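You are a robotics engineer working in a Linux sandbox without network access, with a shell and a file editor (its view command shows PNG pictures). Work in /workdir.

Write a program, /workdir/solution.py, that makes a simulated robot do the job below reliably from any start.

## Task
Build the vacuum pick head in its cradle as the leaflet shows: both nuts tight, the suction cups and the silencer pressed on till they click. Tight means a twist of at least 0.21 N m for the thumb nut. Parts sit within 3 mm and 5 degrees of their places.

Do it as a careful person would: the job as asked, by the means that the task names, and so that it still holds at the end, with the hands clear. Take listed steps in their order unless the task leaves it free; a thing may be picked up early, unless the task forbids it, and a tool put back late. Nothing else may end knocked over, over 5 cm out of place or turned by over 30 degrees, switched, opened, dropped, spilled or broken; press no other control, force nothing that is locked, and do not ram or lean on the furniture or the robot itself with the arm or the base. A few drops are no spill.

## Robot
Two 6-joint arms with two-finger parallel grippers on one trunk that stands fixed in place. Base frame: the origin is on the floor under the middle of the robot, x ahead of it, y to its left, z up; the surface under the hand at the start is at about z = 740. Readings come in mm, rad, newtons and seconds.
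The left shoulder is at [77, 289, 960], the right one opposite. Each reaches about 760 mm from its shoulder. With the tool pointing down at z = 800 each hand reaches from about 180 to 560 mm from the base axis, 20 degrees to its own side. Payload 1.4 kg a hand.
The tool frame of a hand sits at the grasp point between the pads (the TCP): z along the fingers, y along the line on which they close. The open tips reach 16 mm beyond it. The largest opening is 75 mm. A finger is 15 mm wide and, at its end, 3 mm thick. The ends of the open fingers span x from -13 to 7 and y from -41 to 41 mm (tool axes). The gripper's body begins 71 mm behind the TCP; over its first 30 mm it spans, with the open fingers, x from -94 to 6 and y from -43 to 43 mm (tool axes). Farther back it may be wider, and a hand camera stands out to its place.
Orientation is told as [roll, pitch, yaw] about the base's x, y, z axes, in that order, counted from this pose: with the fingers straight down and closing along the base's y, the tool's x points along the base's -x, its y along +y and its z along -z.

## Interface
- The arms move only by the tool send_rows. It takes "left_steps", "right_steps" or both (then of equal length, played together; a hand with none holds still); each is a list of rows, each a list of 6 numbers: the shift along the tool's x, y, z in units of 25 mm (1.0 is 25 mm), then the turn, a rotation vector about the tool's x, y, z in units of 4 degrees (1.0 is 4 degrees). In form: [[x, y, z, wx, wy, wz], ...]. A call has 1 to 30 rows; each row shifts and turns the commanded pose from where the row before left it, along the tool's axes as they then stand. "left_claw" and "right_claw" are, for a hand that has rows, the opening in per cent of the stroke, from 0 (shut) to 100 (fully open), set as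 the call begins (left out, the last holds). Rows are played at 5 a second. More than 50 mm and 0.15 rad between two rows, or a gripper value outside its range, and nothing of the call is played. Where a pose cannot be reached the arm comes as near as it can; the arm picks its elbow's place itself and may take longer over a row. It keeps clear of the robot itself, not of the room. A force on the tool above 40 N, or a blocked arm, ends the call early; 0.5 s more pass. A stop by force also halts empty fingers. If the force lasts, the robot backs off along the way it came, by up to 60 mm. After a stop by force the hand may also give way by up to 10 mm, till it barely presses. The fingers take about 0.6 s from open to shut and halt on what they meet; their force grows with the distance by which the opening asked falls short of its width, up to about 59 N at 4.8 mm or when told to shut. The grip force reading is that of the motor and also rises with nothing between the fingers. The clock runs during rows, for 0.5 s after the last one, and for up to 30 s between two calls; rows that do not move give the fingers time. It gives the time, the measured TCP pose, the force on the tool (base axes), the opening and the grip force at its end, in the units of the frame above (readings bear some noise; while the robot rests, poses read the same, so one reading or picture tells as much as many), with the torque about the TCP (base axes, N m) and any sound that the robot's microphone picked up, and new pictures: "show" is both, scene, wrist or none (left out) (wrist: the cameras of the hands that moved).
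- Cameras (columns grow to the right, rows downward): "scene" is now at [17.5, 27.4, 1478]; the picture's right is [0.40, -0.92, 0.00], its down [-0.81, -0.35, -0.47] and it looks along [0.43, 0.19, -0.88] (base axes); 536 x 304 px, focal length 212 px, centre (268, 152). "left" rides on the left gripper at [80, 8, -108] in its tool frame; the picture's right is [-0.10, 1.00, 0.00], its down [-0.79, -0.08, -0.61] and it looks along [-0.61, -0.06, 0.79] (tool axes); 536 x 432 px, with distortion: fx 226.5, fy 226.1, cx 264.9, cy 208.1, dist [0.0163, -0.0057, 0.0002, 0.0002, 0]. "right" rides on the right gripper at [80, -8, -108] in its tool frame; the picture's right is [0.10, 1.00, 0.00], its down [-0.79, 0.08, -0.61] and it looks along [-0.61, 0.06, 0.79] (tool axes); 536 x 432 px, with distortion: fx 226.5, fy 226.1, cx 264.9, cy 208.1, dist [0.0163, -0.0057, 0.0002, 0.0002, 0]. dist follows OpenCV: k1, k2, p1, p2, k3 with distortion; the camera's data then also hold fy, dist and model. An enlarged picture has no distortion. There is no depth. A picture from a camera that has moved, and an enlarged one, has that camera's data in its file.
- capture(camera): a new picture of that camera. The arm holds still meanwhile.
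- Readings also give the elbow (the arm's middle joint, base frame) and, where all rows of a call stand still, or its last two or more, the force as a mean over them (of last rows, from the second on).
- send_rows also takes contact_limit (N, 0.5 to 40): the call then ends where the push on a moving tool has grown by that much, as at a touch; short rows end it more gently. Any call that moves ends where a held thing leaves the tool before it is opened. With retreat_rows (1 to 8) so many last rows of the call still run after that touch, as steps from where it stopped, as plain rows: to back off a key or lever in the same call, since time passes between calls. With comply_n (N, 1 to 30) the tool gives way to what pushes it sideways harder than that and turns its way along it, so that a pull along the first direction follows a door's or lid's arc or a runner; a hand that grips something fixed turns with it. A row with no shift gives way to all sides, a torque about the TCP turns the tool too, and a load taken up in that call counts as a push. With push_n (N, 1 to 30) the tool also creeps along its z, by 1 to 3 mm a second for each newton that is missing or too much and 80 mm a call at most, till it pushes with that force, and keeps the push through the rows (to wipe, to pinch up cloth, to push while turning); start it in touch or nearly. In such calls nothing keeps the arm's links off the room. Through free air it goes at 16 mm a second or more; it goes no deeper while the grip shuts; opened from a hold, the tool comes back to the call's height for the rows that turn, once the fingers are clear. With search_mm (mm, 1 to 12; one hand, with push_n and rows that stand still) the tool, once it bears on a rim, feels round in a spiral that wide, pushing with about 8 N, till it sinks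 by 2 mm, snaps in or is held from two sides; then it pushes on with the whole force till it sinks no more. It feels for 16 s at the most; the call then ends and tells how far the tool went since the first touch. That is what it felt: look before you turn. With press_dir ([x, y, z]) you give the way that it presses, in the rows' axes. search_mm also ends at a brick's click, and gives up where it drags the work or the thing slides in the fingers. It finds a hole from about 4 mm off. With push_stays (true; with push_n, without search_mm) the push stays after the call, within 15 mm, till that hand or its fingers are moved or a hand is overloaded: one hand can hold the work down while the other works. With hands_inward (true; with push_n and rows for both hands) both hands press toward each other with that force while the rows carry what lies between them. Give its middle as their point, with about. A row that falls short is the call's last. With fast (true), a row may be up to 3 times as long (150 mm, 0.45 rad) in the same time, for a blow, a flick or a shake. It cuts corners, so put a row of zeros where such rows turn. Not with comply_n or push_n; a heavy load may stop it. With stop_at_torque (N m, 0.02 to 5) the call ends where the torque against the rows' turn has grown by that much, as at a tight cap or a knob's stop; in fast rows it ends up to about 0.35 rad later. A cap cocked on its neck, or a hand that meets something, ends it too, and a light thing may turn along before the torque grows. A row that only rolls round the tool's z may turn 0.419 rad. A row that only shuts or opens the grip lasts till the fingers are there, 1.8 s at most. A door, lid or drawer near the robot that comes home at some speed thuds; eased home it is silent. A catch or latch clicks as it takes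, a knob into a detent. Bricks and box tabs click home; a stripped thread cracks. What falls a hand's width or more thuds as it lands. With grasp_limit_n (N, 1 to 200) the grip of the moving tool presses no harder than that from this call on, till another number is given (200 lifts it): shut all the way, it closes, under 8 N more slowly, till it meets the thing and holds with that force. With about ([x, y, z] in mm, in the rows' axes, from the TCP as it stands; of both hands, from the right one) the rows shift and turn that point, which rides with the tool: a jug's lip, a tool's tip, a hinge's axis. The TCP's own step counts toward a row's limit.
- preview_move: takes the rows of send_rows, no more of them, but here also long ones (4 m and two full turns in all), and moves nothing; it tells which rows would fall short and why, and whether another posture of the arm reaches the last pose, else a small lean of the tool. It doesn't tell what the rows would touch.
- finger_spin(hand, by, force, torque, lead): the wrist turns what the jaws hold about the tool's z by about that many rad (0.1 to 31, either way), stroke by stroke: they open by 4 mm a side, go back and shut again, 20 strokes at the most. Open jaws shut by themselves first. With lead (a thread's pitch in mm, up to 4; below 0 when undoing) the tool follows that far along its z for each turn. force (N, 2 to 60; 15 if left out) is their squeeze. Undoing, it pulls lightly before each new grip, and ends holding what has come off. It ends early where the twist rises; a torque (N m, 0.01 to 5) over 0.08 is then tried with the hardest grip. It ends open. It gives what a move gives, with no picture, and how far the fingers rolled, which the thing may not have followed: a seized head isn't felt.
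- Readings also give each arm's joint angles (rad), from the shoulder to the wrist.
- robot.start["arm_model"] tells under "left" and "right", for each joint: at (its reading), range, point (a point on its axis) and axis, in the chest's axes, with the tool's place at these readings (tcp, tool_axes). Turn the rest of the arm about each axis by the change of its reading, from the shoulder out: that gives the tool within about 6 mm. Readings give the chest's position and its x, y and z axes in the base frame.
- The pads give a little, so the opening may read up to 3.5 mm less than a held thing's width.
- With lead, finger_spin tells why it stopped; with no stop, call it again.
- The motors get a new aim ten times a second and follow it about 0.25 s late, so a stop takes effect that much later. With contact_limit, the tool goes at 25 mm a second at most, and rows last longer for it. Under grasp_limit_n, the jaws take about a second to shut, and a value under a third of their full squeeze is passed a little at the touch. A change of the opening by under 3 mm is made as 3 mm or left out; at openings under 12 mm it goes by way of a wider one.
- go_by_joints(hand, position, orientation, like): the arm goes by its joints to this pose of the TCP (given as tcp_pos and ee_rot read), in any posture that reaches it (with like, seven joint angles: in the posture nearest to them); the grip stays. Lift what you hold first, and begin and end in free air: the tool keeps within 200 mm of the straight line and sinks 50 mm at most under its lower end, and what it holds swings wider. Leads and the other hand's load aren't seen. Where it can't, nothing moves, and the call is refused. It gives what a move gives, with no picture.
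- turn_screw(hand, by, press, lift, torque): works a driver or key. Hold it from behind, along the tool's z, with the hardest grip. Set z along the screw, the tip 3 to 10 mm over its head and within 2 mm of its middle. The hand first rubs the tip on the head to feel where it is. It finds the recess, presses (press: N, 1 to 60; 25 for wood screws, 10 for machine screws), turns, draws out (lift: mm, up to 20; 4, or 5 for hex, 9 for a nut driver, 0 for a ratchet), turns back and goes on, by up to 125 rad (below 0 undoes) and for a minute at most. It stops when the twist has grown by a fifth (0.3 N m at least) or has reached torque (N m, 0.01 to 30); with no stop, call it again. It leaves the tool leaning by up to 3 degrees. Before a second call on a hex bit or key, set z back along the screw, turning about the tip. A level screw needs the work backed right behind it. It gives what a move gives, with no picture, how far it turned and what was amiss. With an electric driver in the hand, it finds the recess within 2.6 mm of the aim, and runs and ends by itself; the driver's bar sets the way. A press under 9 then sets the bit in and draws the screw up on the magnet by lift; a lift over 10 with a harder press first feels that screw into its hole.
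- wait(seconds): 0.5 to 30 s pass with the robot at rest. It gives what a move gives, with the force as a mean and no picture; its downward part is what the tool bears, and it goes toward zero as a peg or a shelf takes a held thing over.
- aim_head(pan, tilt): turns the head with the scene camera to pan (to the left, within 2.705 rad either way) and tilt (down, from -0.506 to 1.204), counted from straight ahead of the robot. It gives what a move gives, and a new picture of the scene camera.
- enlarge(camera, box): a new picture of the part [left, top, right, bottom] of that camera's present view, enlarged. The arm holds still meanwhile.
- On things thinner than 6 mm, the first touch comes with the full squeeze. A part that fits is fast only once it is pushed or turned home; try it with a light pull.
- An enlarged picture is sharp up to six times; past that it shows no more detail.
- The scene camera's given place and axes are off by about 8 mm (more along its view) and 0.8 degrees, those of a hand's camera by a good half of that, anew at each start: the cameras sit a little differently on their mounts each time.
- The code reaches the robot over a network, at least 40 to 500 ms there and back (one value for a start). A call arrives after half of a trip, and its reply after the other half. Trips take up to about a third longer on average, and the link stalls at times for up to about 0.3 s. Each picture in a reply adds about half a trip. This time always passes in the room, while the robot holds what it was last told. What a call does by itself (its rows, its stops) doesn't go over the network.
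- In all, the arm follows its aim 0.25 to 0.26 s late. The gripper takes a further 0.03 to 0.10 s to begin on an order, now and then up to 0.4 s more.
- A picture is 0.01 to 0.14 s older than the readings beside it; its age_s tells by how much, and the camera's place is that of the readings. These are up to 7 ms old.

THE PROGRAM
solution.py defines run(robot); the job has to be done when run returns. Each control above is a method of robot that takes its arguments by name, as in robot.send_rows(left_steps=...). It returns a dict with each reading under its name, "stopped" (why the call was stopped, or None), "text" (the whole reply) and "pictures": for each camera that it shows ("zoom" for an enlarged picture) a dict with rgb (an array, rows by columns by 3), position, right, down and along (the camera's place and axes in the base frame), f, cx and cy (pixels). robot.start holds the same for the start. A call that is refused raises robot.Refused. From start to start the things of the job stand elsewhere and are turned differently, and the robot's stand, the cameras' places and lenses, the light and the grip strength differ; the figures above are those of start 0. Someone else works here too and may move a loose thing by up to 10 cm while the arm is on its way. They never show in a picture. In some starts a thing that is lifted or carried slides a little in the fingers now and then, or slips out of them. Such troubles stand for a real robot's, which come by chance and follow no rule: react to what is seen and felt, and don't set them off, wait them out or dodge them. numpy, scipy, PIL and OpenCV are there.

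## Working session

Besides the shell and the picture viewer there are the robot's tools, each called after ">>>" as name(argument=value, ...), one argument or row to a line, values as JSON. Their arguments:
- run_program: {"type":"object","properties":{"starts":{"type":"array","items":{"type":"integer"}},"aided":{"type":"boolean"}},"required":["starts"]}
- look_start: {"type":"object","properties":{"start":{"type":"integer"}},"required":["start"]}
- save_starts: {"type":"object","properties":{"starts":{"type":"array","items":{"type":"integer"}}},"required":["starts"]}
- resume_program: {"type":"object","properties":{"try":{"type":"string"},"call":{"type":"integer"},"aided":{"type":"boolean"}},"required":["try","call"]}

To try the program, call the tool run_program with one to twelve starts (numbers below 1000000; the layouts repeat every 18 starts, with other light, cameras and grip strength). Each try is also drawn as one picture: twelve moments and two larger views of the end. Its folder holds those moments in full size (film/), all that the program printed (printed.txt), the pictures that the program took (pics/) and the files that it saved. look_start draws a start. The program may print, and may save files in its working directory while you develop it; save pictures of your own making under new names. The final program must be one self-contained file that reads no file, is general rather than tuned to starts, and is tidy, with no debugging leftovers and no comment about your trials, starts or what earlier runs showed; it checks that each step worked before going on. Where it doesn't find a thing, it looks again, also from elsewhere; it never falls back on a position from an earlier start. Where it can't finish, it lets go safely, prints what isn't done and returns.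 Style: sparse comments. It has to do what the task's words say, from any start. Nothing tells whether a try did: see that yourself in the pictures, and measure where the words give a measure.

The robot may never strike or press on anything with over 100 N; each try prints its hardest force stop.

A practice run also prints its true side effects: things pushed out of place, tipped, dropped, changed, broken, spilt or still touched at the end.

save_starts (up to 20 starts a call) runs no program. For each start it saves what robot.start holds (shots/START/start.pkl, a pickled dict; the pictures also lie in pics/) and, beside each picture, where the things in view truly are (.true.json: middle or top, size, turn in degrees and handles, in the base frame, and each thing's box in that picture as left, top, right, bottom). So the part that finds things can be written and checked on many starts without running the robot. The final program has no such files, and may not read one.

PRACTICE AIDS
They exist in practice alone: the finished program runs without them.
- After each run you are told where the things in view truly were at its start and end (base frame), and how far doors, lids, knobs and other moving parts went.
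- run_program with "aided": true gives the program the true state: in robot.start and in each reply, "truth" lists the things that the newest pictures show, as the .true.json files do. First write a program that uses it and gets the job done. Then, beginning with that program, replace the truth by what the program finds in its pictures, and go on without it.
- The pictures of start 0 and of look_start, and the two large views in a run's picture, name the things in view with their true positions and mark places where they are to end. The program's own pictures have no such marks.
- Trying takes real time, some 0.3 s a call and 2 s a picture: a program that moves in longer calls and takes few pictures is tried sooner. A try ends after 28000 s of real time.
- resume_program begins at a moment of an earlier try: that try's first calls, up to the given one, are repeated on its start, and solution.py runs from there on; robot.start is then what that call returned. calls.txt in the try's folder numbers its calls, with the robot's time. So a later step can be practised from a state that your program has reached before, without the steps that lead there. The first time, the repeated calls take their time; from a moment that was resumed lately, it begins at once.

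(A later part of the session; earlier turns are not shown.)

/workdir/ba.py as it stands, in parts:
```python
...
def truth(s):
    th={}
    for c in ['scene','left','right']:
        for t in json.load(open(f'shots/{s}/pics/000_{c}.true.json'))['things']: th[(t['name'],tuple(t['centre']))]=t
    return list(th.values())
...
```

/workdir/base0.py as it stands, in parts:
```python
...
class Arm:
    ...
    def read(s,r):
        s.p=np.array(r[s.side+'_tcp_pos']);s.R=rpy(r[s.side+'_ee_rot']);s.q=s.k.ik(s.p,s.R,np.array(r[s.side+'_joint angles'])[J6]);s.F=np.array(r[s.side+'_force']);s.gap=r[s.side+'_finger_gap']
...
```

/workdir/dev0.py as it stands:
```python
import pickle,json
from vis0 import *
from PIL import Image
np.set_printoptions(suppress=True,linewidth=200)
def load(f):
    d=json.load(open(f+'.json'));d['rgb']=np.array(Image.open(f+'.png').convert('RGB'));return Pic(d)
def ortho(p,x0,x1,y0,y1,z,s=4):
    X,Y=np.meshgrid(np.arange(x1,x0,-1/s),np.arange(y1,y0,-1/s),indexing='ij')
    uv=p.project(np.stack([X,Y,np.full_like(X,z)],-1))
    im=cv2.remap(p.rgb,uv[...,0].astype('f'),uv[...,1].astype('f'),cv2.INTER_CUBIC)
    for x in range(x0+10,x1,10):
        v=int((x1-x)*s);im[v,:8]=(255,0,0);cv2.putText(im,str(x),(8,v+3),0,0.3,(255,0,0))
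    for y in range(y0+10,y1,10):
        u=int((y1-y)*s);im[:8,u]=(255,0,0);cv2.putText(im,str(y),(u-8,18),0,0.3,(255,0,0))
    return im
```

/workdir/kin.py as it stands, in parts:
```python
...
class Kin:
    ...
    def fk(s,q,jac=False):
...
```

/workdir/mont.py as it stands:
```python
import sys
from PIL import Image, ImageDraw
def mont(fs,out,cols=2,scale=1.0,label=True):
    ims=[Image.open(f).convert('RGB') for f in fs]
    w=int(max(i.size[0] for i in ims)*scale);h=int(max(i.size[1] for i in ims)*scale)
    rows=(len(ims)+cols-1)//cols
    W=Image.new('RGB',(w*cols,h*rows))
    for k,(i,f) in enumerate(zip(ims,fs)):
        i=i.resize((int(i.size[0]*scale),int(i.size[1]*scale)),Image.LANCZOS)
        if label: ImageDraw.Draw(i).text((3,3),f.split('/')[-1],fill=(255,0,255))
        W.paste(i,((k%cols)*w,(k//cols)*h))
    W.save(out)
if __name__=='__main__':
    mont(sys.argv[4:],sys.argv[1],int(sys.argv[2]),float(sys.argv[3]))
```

View /workdir/tmp/a.png

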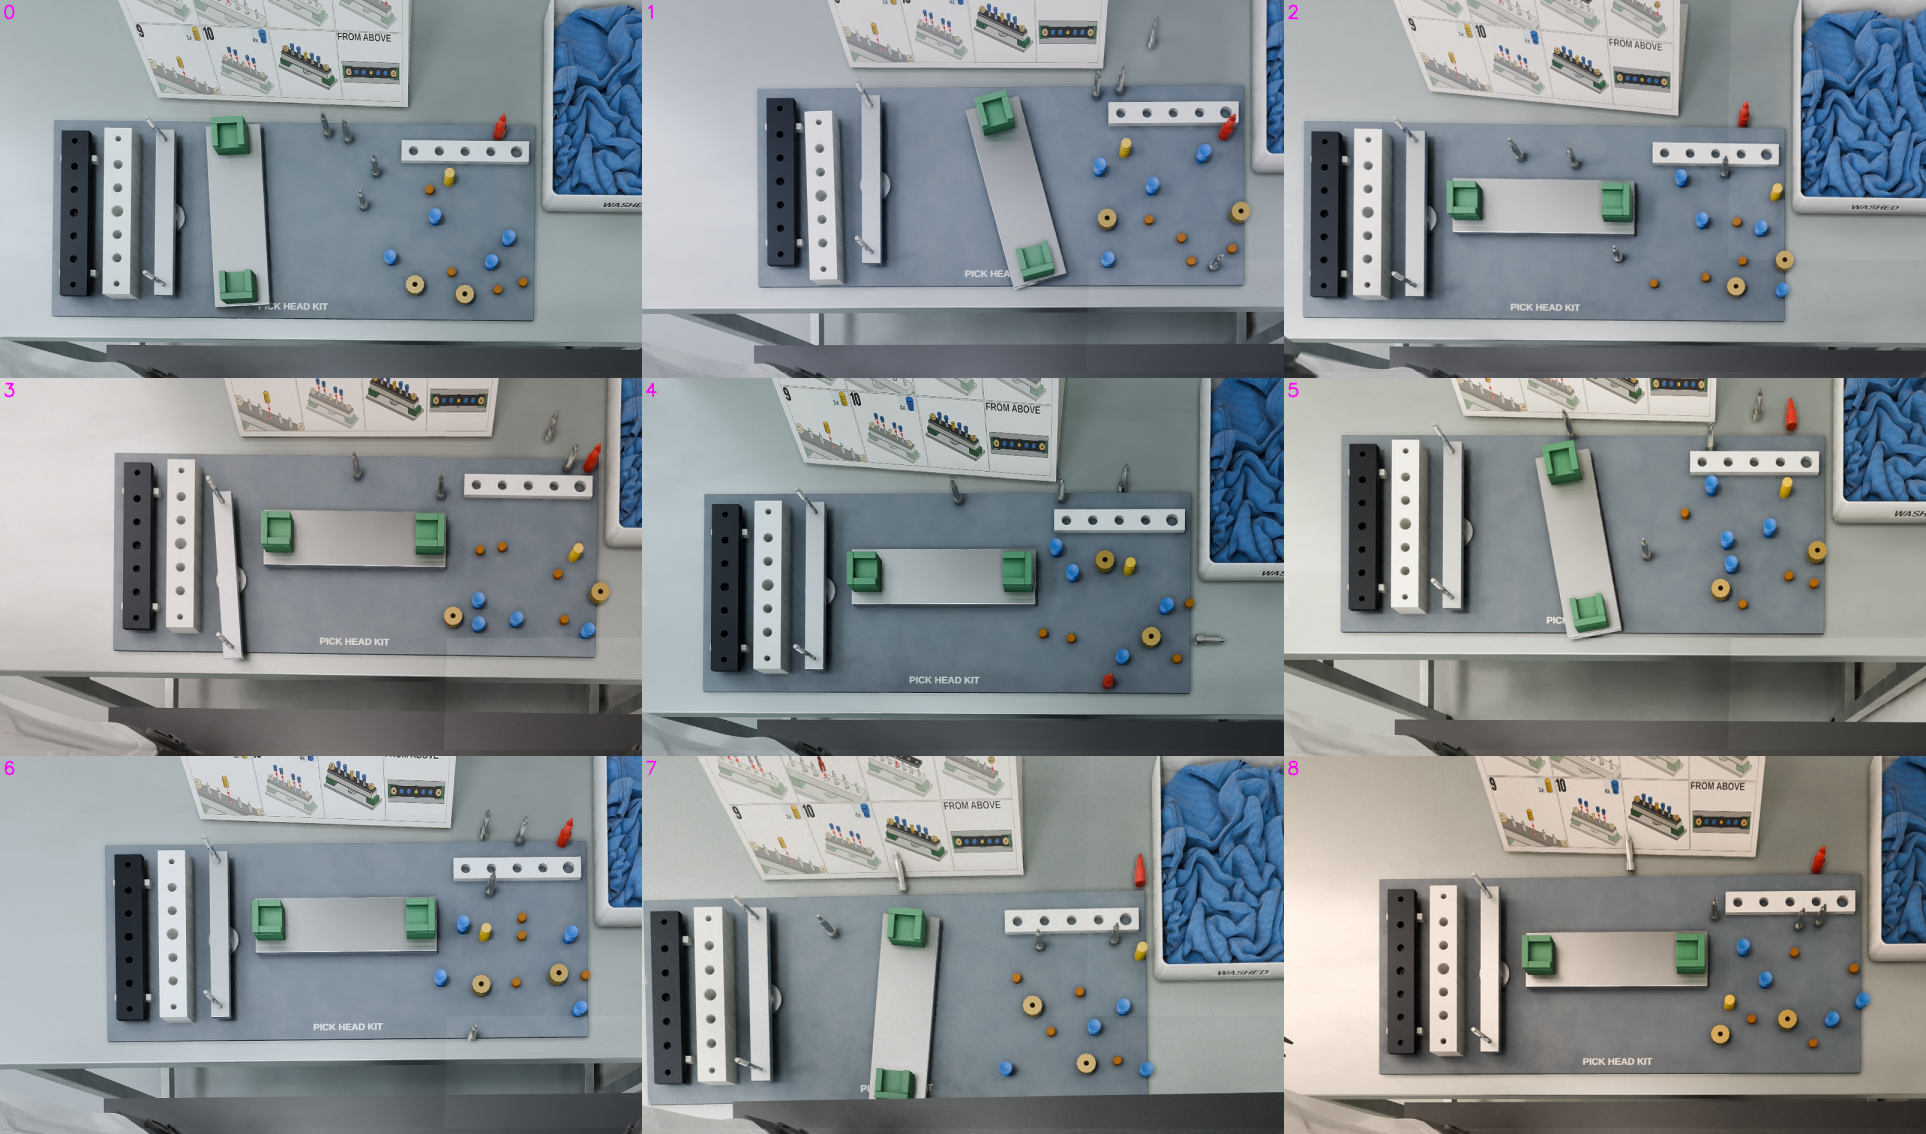

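View /workdir/tmp/b.png

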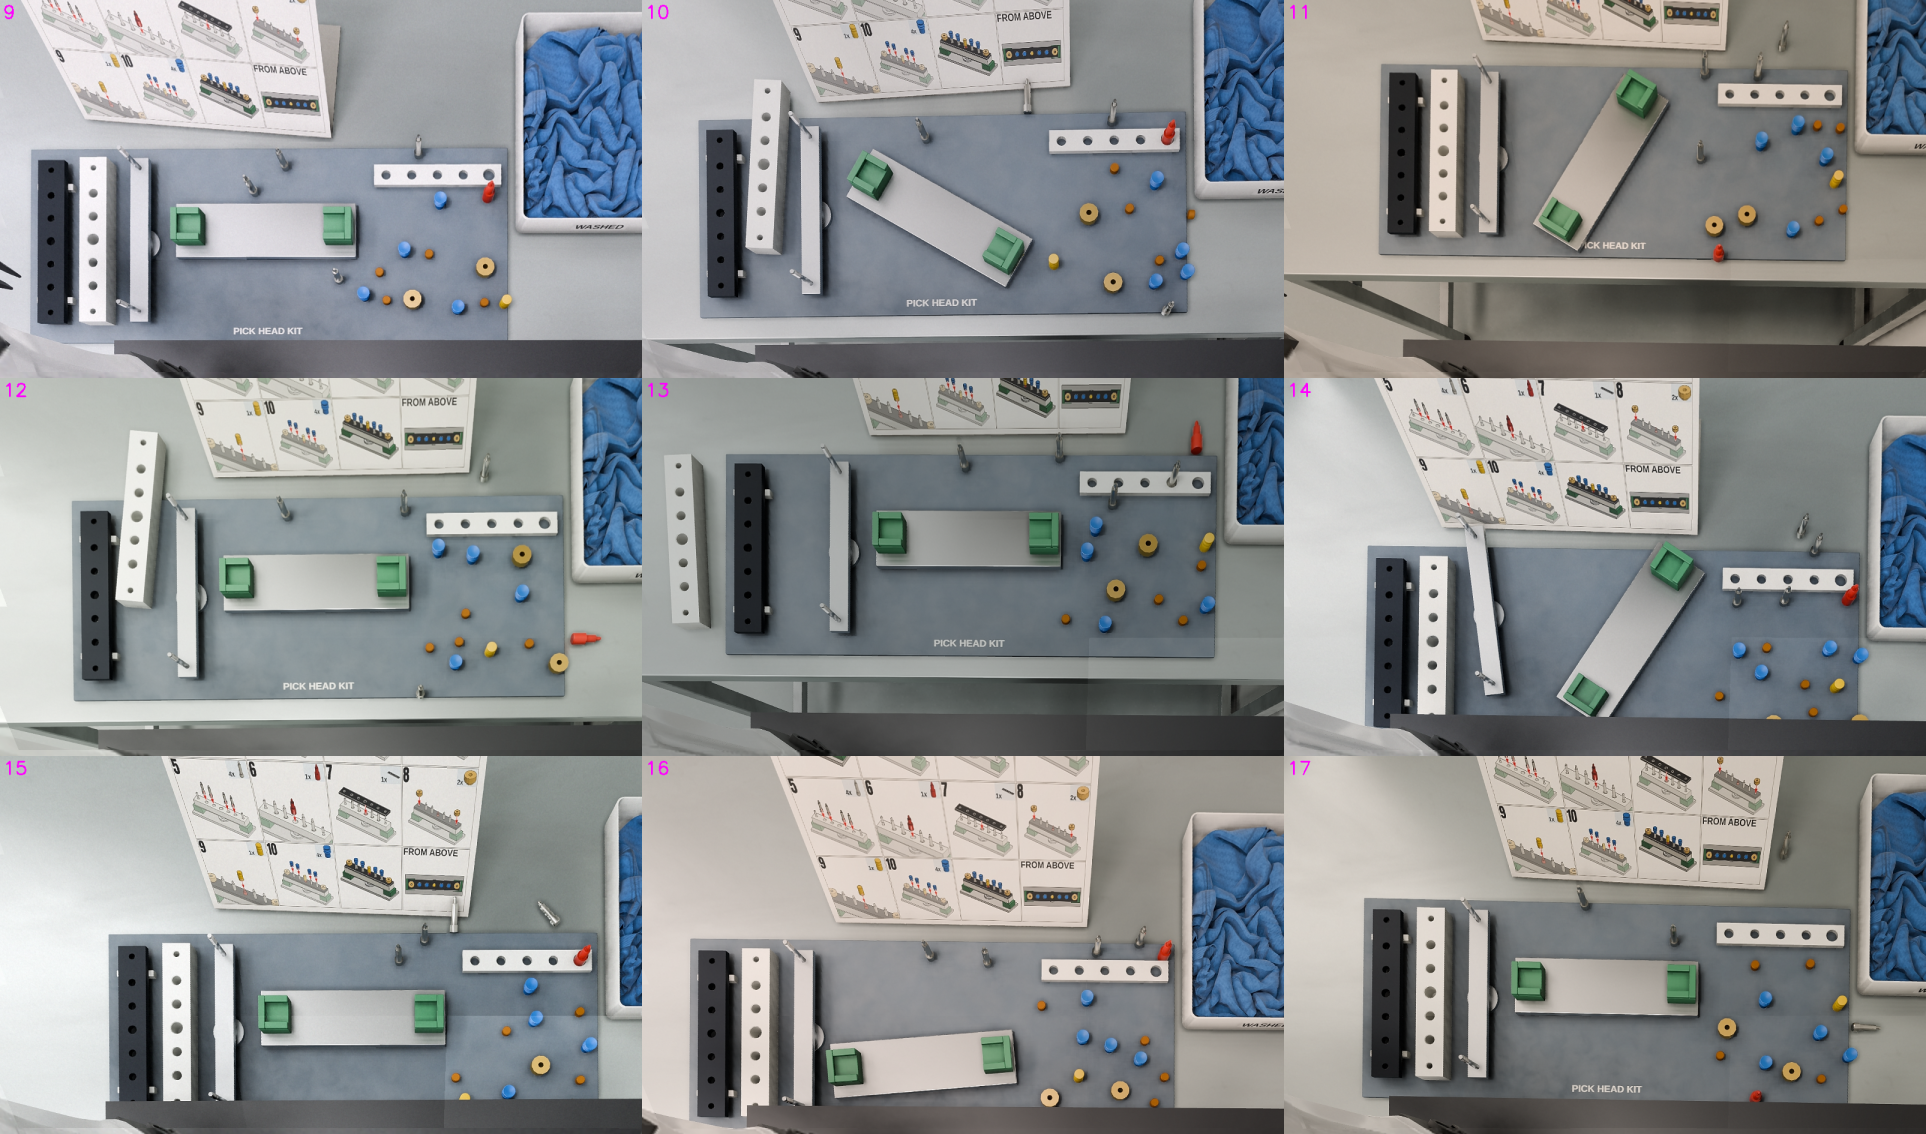

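```bash
cd /workdir && cat > t6.py <<'E'
from ba import *
st=pickle.load(open('shots/0/start.pkl','rb'))
print(st.keys())
for side in('left','right'):
    k=Kin(st,side);p,R,J,P=k.fk(np.zeros(6),True)
    print(side,k.lim.round(3).tolist());print(P.round(1),J[3:].T.round(3),p.round(1),R.round(3),sep='\n')
for s in range(18):
    st=pickle.load(open(f'shots/{s}/start.pkl','rb'));print(s,st['chest position'],st['chest axes'][0],st['left_tcp_pos'],st['right_tcp_pos'])
p=load('runs/009_start19/pics/011_scene');print(p.C)
for z in (800,850,880,893):print(z,p.onz(np.array([[88,209],[458,209]]),z).round())
E
python3 t6.py; d=runs/009_start19; python3 mont.py tmp/a.png 2 1.0 $(ls $d/film/* | tail -2); ls $d/film
```

```text
dict_keys(['stopped', 'text', 't', 'left_tcp_pos', 'left_ee_rot', 'left_force', 'left_moment', 'left_finger_gap', 'left_grip_force', 'left_joint angles', 'left_elbow', 'right_tcp_pos', 'right_ee_rot', 'right_force', 'right_moment', 'right_finger_gap', 'right_grip_force', 'right_joint angles', 'right_elbow', 'chest position', 'chest axes', 'head pan, tilt', 'pictures', 'arm_model'])
left [[-2.583, 3.019], [-1.536, 2.059], [0.035, 3.054], [-1.536, 1.536], [0.035, 3.107], [-2.059, 2.059]]
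[[  60.   300.   919.1]
 [  80.   300.   960. ]
 [  80.   299.9 1223.9]
 [  20.   300.  1468.9]
 [ -19.6  300.  1542.9]
 [  19.9  264.7 1542.9]]
[[ 0.  0. -1.]
 [-0.  1.  0.]
 [-0.  1.  0.]
 [-0.  1.  0.]
 [-1. -0. -0.]
 [-0.  1.  0.]]
[  64.   133.7 1542.9]
[[ 1. -0. -0.]
 [-0. -0. -1.]
 [ 0.  1. -0.]]
right [[-2.583, 3.019], [-1.536, 2.059], [0.035, 3.054], [-1.536, 1.536], [0.035, 3.107], [-2.059, 2.059]]
[[  60.  -300.   919.1]
 [  80.  -300.   960. ]
 [  80.  -300.  1223.9]
 [  19.9 -300.  1469. ]
 [ -19.6 -300.  1543. ]
 [  19.9 -264.8 1543. ]]
[[ 0.  0.  1.]
 [ 0.  1.  0.]
 [ 0.  1. -0.]
 [ 0.  1. -0.]
 [ 1. -0.  0.]
 [ 0.  1.  0.]]
[  63.9 -133.7 1543. ]
[[ 1.  0.  0.]
 [-0.  0.  1.]
 [ 0. -1.  0.]]
0 [0.2, 0.1, 960.1] [1.0, 0.0004, 0.0] [312.3, 113.6, 991.9] [305.3, -134.7, 969.1]
1 [-0.0, 0.1, 959.9] [1.0, 0.0, 0.0] [270.0, 46.5, 970.1] [314.9, -237.3, 969.1]
2 [0.2, -0.0, 960.0] [1.0, 0.0, 0.0] [334.2, 210.3, 973.5] [267.4, -57.8, 968.5]
3 [-0.1, -0.0, 960.1] [1.0, 0.0, 0.0] [297.8, 403.9, 965.8] [276.7, -187.2, 1029.1]
4 [0.1, -0.1, 960.0] [1.0, 0.0, 0.0] [288.1, 167.8, 989.2] [246.7, -109.6, 1025.0]
5 [-0.0, 0.0, 960.0] [1.0, 0.0004, 0.0] [300.2, 150.6, 969.5] [294.3, -155.4, 1023.8]
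6 [0.2, 0.0, 960.0] [1.0, 0.0, 0.0] [270.2, 51.9, 969.3] [310.1, -285.6, 968.9]
7 [0.2, 0.0, 960.0] [1.0, 0.0, 0.0] [285.4, 172.7, 1032.6] [314.6, -108.5, 969.5]
8 [-0.1, 0.1, 960.1] [1.0, 0.0, 0.0] [267.1, 52.7, 970.0] [337.0, -200.8, 969.4]
9 [0.0, 0.1, 959.9] [1.0, 0.0004, 0.0] [318.8, 232.0, 967.0] [262.9, -69.6, 968.8]
10 [0.1, -0.1, 959.8] [1.0, 0.0004, 0.0] [256.2, 92.6, 1025.2] [297.5, -152.6, 969.7]
11 [0.0, 0.1, 960.0] [1.0, 0.0004, 0.0] [265.8, 68.3, 970.2] [303.9, -137.5, 969.6]
12 [-0.1, -0.1, 959.8] [1.0, 0.0, 0.0] [284.9, 426.4, 966.5] [328.7, -219.1, 968.1]
13 [-0.1, -0.0, 960.1] [1.0, 0.0004, 0.0] [261.3, 85.0, 1001.2] [298.5, -148.1, 968.0]
14 [-0.1, -0.0, 960.2] [1.0, 0.0, 0.0] [270.2, 38.4, 1000.8] [312.0, -297.7, 1002.9]
15 [0.2, -0.1, 959.9] [1.0, 0.0004, 0.0] [272.7, 28.2, 969.5] [277.8, -279.1, 1025.9]
16 [-0.0, 0.1, 960.1] [1.0, 0.0004, 0.0] [311.8, 120.9, 971.9] [296.2, -153.9, 968.9]
17 [0.1, -0.1, 959.8] [1.0, 0.0, 0.0] [285.0, 428.7, 999.0] [348.6, -188.9, 968.2]
[  21.7    0.1 1476.7]
800 [[ 172.  536.  800.]
 [ 174. -568.  800.]]
850 [[ 161.  496.  850.]
 [ 162. -526.  850.]]
880 [[ 155.  472.  880.]
 [ 156. -501.  880.]]
893 [[ 152.  462.  893.]
 [ 153. -490.  893.]]
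00_0s.png
01_0s.png
02_5s.png
03_5s.png
04_5s.png
05_8s.png
06_8s.png
07_14s.png
08_14s.png
09_14s.png
10_14s.png
11_14s.png
```

View /workdir/tmp/a.png

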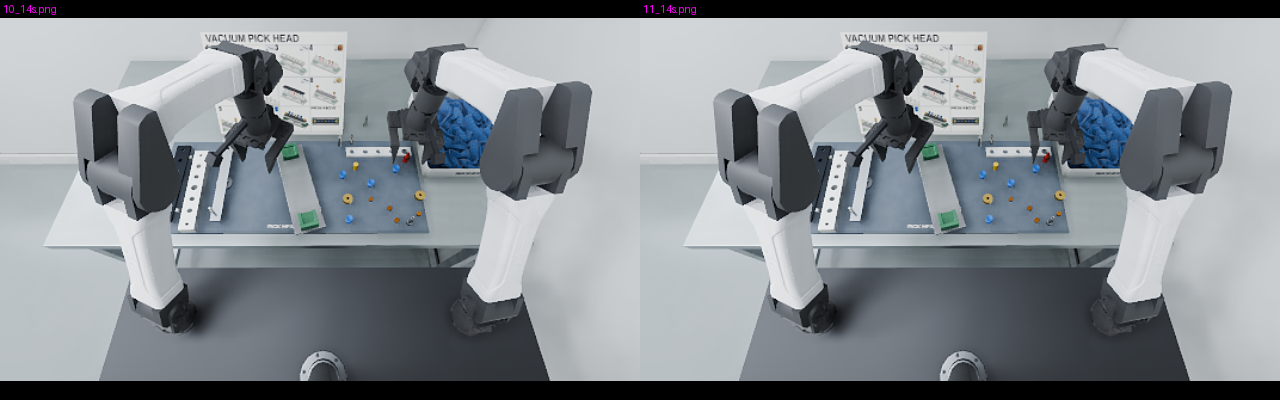

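```bash
mkdir -p /workdir/src && cd /workdir/src && cat > a_geom.py <<'E'
"""Builds the vacuum pick head in its cradle. Lengths are in mm, angles in rad."""
import cv2
import numpy as np
from scipy.spatial import ConvexHull
from scipy.spatial.transform import Rotation

EX, EY, UP = np.eye(3)
DOWNWARD = np.diag([-1.0, 1.0, -1.0])
DEG = np.pi / 180


# ---------------------------------------------------------------- geometry

def norm(v):
    return np.linalg.norm(v, axis=-1)


def unit(v):
    return v / (norm(v)[..., None] + 1e-12)


def turn(w):
    return Rotation.from_rotvec(w).as_matrix()


def about(axis, angle):
    return turn(np.multiply.outer(angle, axis))


def turn_of(R):
    return Rotation.from_matrix(R).as_rotvec()


def swing(a, b):
    """The shortest rotation that takes direction a to direction b."""
    w = np.cross(a, b)
    return turn(unit(w) * np.arctan2(norm(w), np.dot(a, b)))


def angle_between(a, b):
    return np.arctan2(norm(np.cross(a, b)), np.sum(a * b, -1))


def heading(v):
    return np.arctan2(v[..., 1], v[..., 0])


def flat(v):
    return v * [1, 1, 0]


def lattice(*axes):
    return np.stack(np.meshgrid(*axes, indexing="ij"), -1).reshape(-1, len(axes))


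class Kinematics:
    """Closed-form kinematics of one arm, for arrays of poses; the right arm mirrors the left."""
    BASE = np.array([60.0, 300.0, 960.0])
    WRIST = np.array([-44.0, 0.0, -166.3])
    REST = np.array([[1.0, 0, 0], [0, 0, -1], [0, 1, 0]])
    SHOULDER, UPPER, FORE, KINK, LINK = 20.0, 264.0, 252.24, -0.2402, 74.0
    JOINTS = [0, 1, 3, 4, 5, 6]

    def __init__(self, side, ranges):
        self.mirror = np.array([1.0, 1.0 if side == "left" else -1.0, 1.0])
        self.base = self.BASE * self.mirror
        self.low, self.high = np.array(ranges)[self.JOINTS].T

    def joints(self, p, R):
        p, R = p * self.mirror, R * np.outer(self.mirror, self.mirror)
        w = p + R @ self.WRIST - self.BASE
        q1 = -heading(w)
        A = about(UP, q1) @ R @ self.REST.T
        pitch = np.arctan2(A[..., 2, 1], -A[..., 0, 1]) + np.pi / 2
        r = norm(flat(w)) - self.SHOULDER - self.LINK * np.sin(pitch)
        z = w[..., 2] - self.LINK * np.cos(pitch)
        c = (r * r + z * z - self.UPPER ** 2 - self.FORE ** 2) / (2 * self.UPPER * self.FORE)
        bend = np.arccos(np.clip(c, -1, 1))
        q2 = np.arctan2(r, z) - np.arctan2(self.FORE * np.sin(bend), self.UPPER + self.FORE * np.cos(bend))
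        q3 = bend - self.KINK
        return np.stack([q1, q2, q3, pitch - q2 - q3, np.arccos(np.clip(A[..., 1, 1], -1, 1)),
                         np.arctan2(-A[..., 1, 0], A[..., 1, 2])], -1)

    def pose(self, q):
        q1, q2, q3, q4, q5, q6 = np.moveaxis(q, -1, 0)
        links = ((self.UPPER, q2), (self.FORE, q2 + q3 + self.KINK), (self.LINK, q2 + q3 + q4))
        r = self.SHOULDER + sum(length * np.sin(a) for length, a in links)
        z = sum(length * np.cos(a) for length, a in links)
        R = about(UP, -q1) @ about(EY, q2 + q3 + q4) @ about(EX, -q5) @ about(EY, q6) @ self.REST
        p = self.BASE + np.stack([r * np.cos(q1), -r * np.sin(q1), z], -1) - R @ self.WRIST
        return p * self.mirror, R * np.outer(self.mirror, self.mirror)

    def margin(self, q):
        """How far a posture is from the joint limits and from the stretched elbow."""
        return np.minimum(np.minimum(q - self.low, self.high - q).min(-1), (q[..., 2] + self.KINK - 0.2) / 2)
E
cd /workdir && cat > t7.py <<'E'
exec(open('src/a_geom.py').read())
import pickle
for s in range(0,18,4):
    st=pickle.load(open(f'shots/{s}/start.pkl','rb'))
    for side in('left','right'):
        k=Kinematics(side,st['arm_model'][side]['range']);p=np.array(st[side+'_tcp_pos']);R=Rotation.from_euler('xyz',st[side+'_ee_rot']).as_matrix()@DOWNWARD
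        q=k.joints(p,R);print((q-np.array(st[side+'_joint angles'])[k.JOINTS]).round(4),np.abs(k.pose(q)[0]-p).max(),np.abs(k.pose(q[None])[1]-R).max())
print(cv2.__version__,cv2.createLineSegmentDetector())
E
python3 t7.py
```

```text
[ 0.0003 -0.0002  0.0009 -0.0004  0.0006 -0.0006] 1.1368683772161603e-13 2.220446049250313e-16
[ 0.0016  0.0005 -0.0008  0.0003 -0.0005  0.0015] 1.7053025658242404e-13 2.220446049250313e-16
[ 0.0006 -0.0005 -0.0008  0.0006 -0.0002  0.0006] 1.1368683772161603e-13 3.4303479111083557e-16
[-0.0002 -0.      0.0007 -0.0004  0.0003 -0.0002] 2.842170943040401e-14 2.8059152223924855e-16
[ 0.0005  0.002  -0.0013  0.0022  0.0007  0.0005] 1.1368683772161603e-13 3.3306690738754696e-16
[-0.0006 -0.0011  0.0014 -0.0004 -0.0005 -0.0007] 1.7053025658242404e-13 4.440892098500626e-16
[-0.0001 -0.0009  0.0005 -0.0005 -0.0006 -0.0001] 5.684341886080802e-14 3.3306690738754696e-16
[ 0.0003  0.0002  0.0003  0.0005 -0.0007  0.0003] 0.0 4.440892098500626e-16
[ 0.0001 -0.0026  0.0027 -0.001   0.0003  0.0001] 1.1368683772161603e-13 4.440892098500626e-16
[ 0.0011  0.0003  0.0003 -0.0004 -0.0003 -0.0009] 1.1368683772161603e-13 3.3306690738754696e-16
4.12.0 < cv2.LineSegmentDetector 0x7f21fb058cb0>
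```

```bash
cd /workdir && python3 - <<'E'
from ba import *
seen={}
for s in range(18):
    for t in truth(s):
        seen.setdefault(t['name'],t)
        if 'bask' in t['name'] or 'bin' in t['name']:print(s,t)
for t in seen.values():print(t)
E
d=runs/009_start27/pics; python3 mont.py tmp/a.png 1 2.5 $d/011_scene.png
```

```text
{'name': 'build cradle', 'centre': [401.0, 290.0, 764.0], 'size': [300.0, 90.0, 36.0], 'yaw': -176.0, 'tilt': 0, 'foot_top_z': [746.0, 782.0], 'box': [442, 104, 545, 253]}
{'name': 'carrier bar', 'centre': [400.0, 405.0, 782.0], 'size': [270.0, 50.0, 72.0], 'yaw': 0.0, 'tilt': 0, 'foot_top_z': [746.0, 818.0], 'box': [516, 218, 545, 254]}
{'name': 'vacuum manifold', 'centre': [400.0, 480.0, 758.0], 'size': [270.0, 44.0, 24.0], 'yaw': 0.0, 'tilt': 0, 'foot_top_z': [746.0, 770.0]}
{'name': 'clamp plate', 'centre': [400.0, 555.0, 759.0], 'size': [270.0, 44.0, 8.0], 'yaw': 0.0, 'tilt': 0, 'foot_top_z': [755.0, 763.0]}
{'name': 'bronze filter', 'centre': [297.0, -184.0, 751.0], 'size': [14.0, 14.0, 10.0], 'yaw': -43.0, 'tilt': 0, 'foot_top_z': [746.0, 756.0], 'box': [221, 86, 233, 99]}
{'name': 'cup stem', 'centre': [534.0, 110.0, 770.0], 'size': [14.0, 14.0, 49.0], 'yaw': -61.0, 'tilt': 0, 'foot_top_z': [746.0, 795.0], 'box': [373, 228, 387, 249]}
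{'name': 'venturi cartridge', 'centre': [546.0, -142.0, 769.0], 'size': [18.0, 18.0, 47.0], 'yaw': -9.0, 'tilt': 0, 'foot_top_z': [746.0, 793.0], 'box': [248, 225, 257, 246]}
{'name': 'suction cup', 'centre': [332.0, 37.0, 758.0], 'size': [20.0, 20.0, 24.0], 'yaw': 96.0, 'tilt': 0, 'foot_top_z': [746.0, 770.0], 'box': [376, 125, 396, 143]}
```

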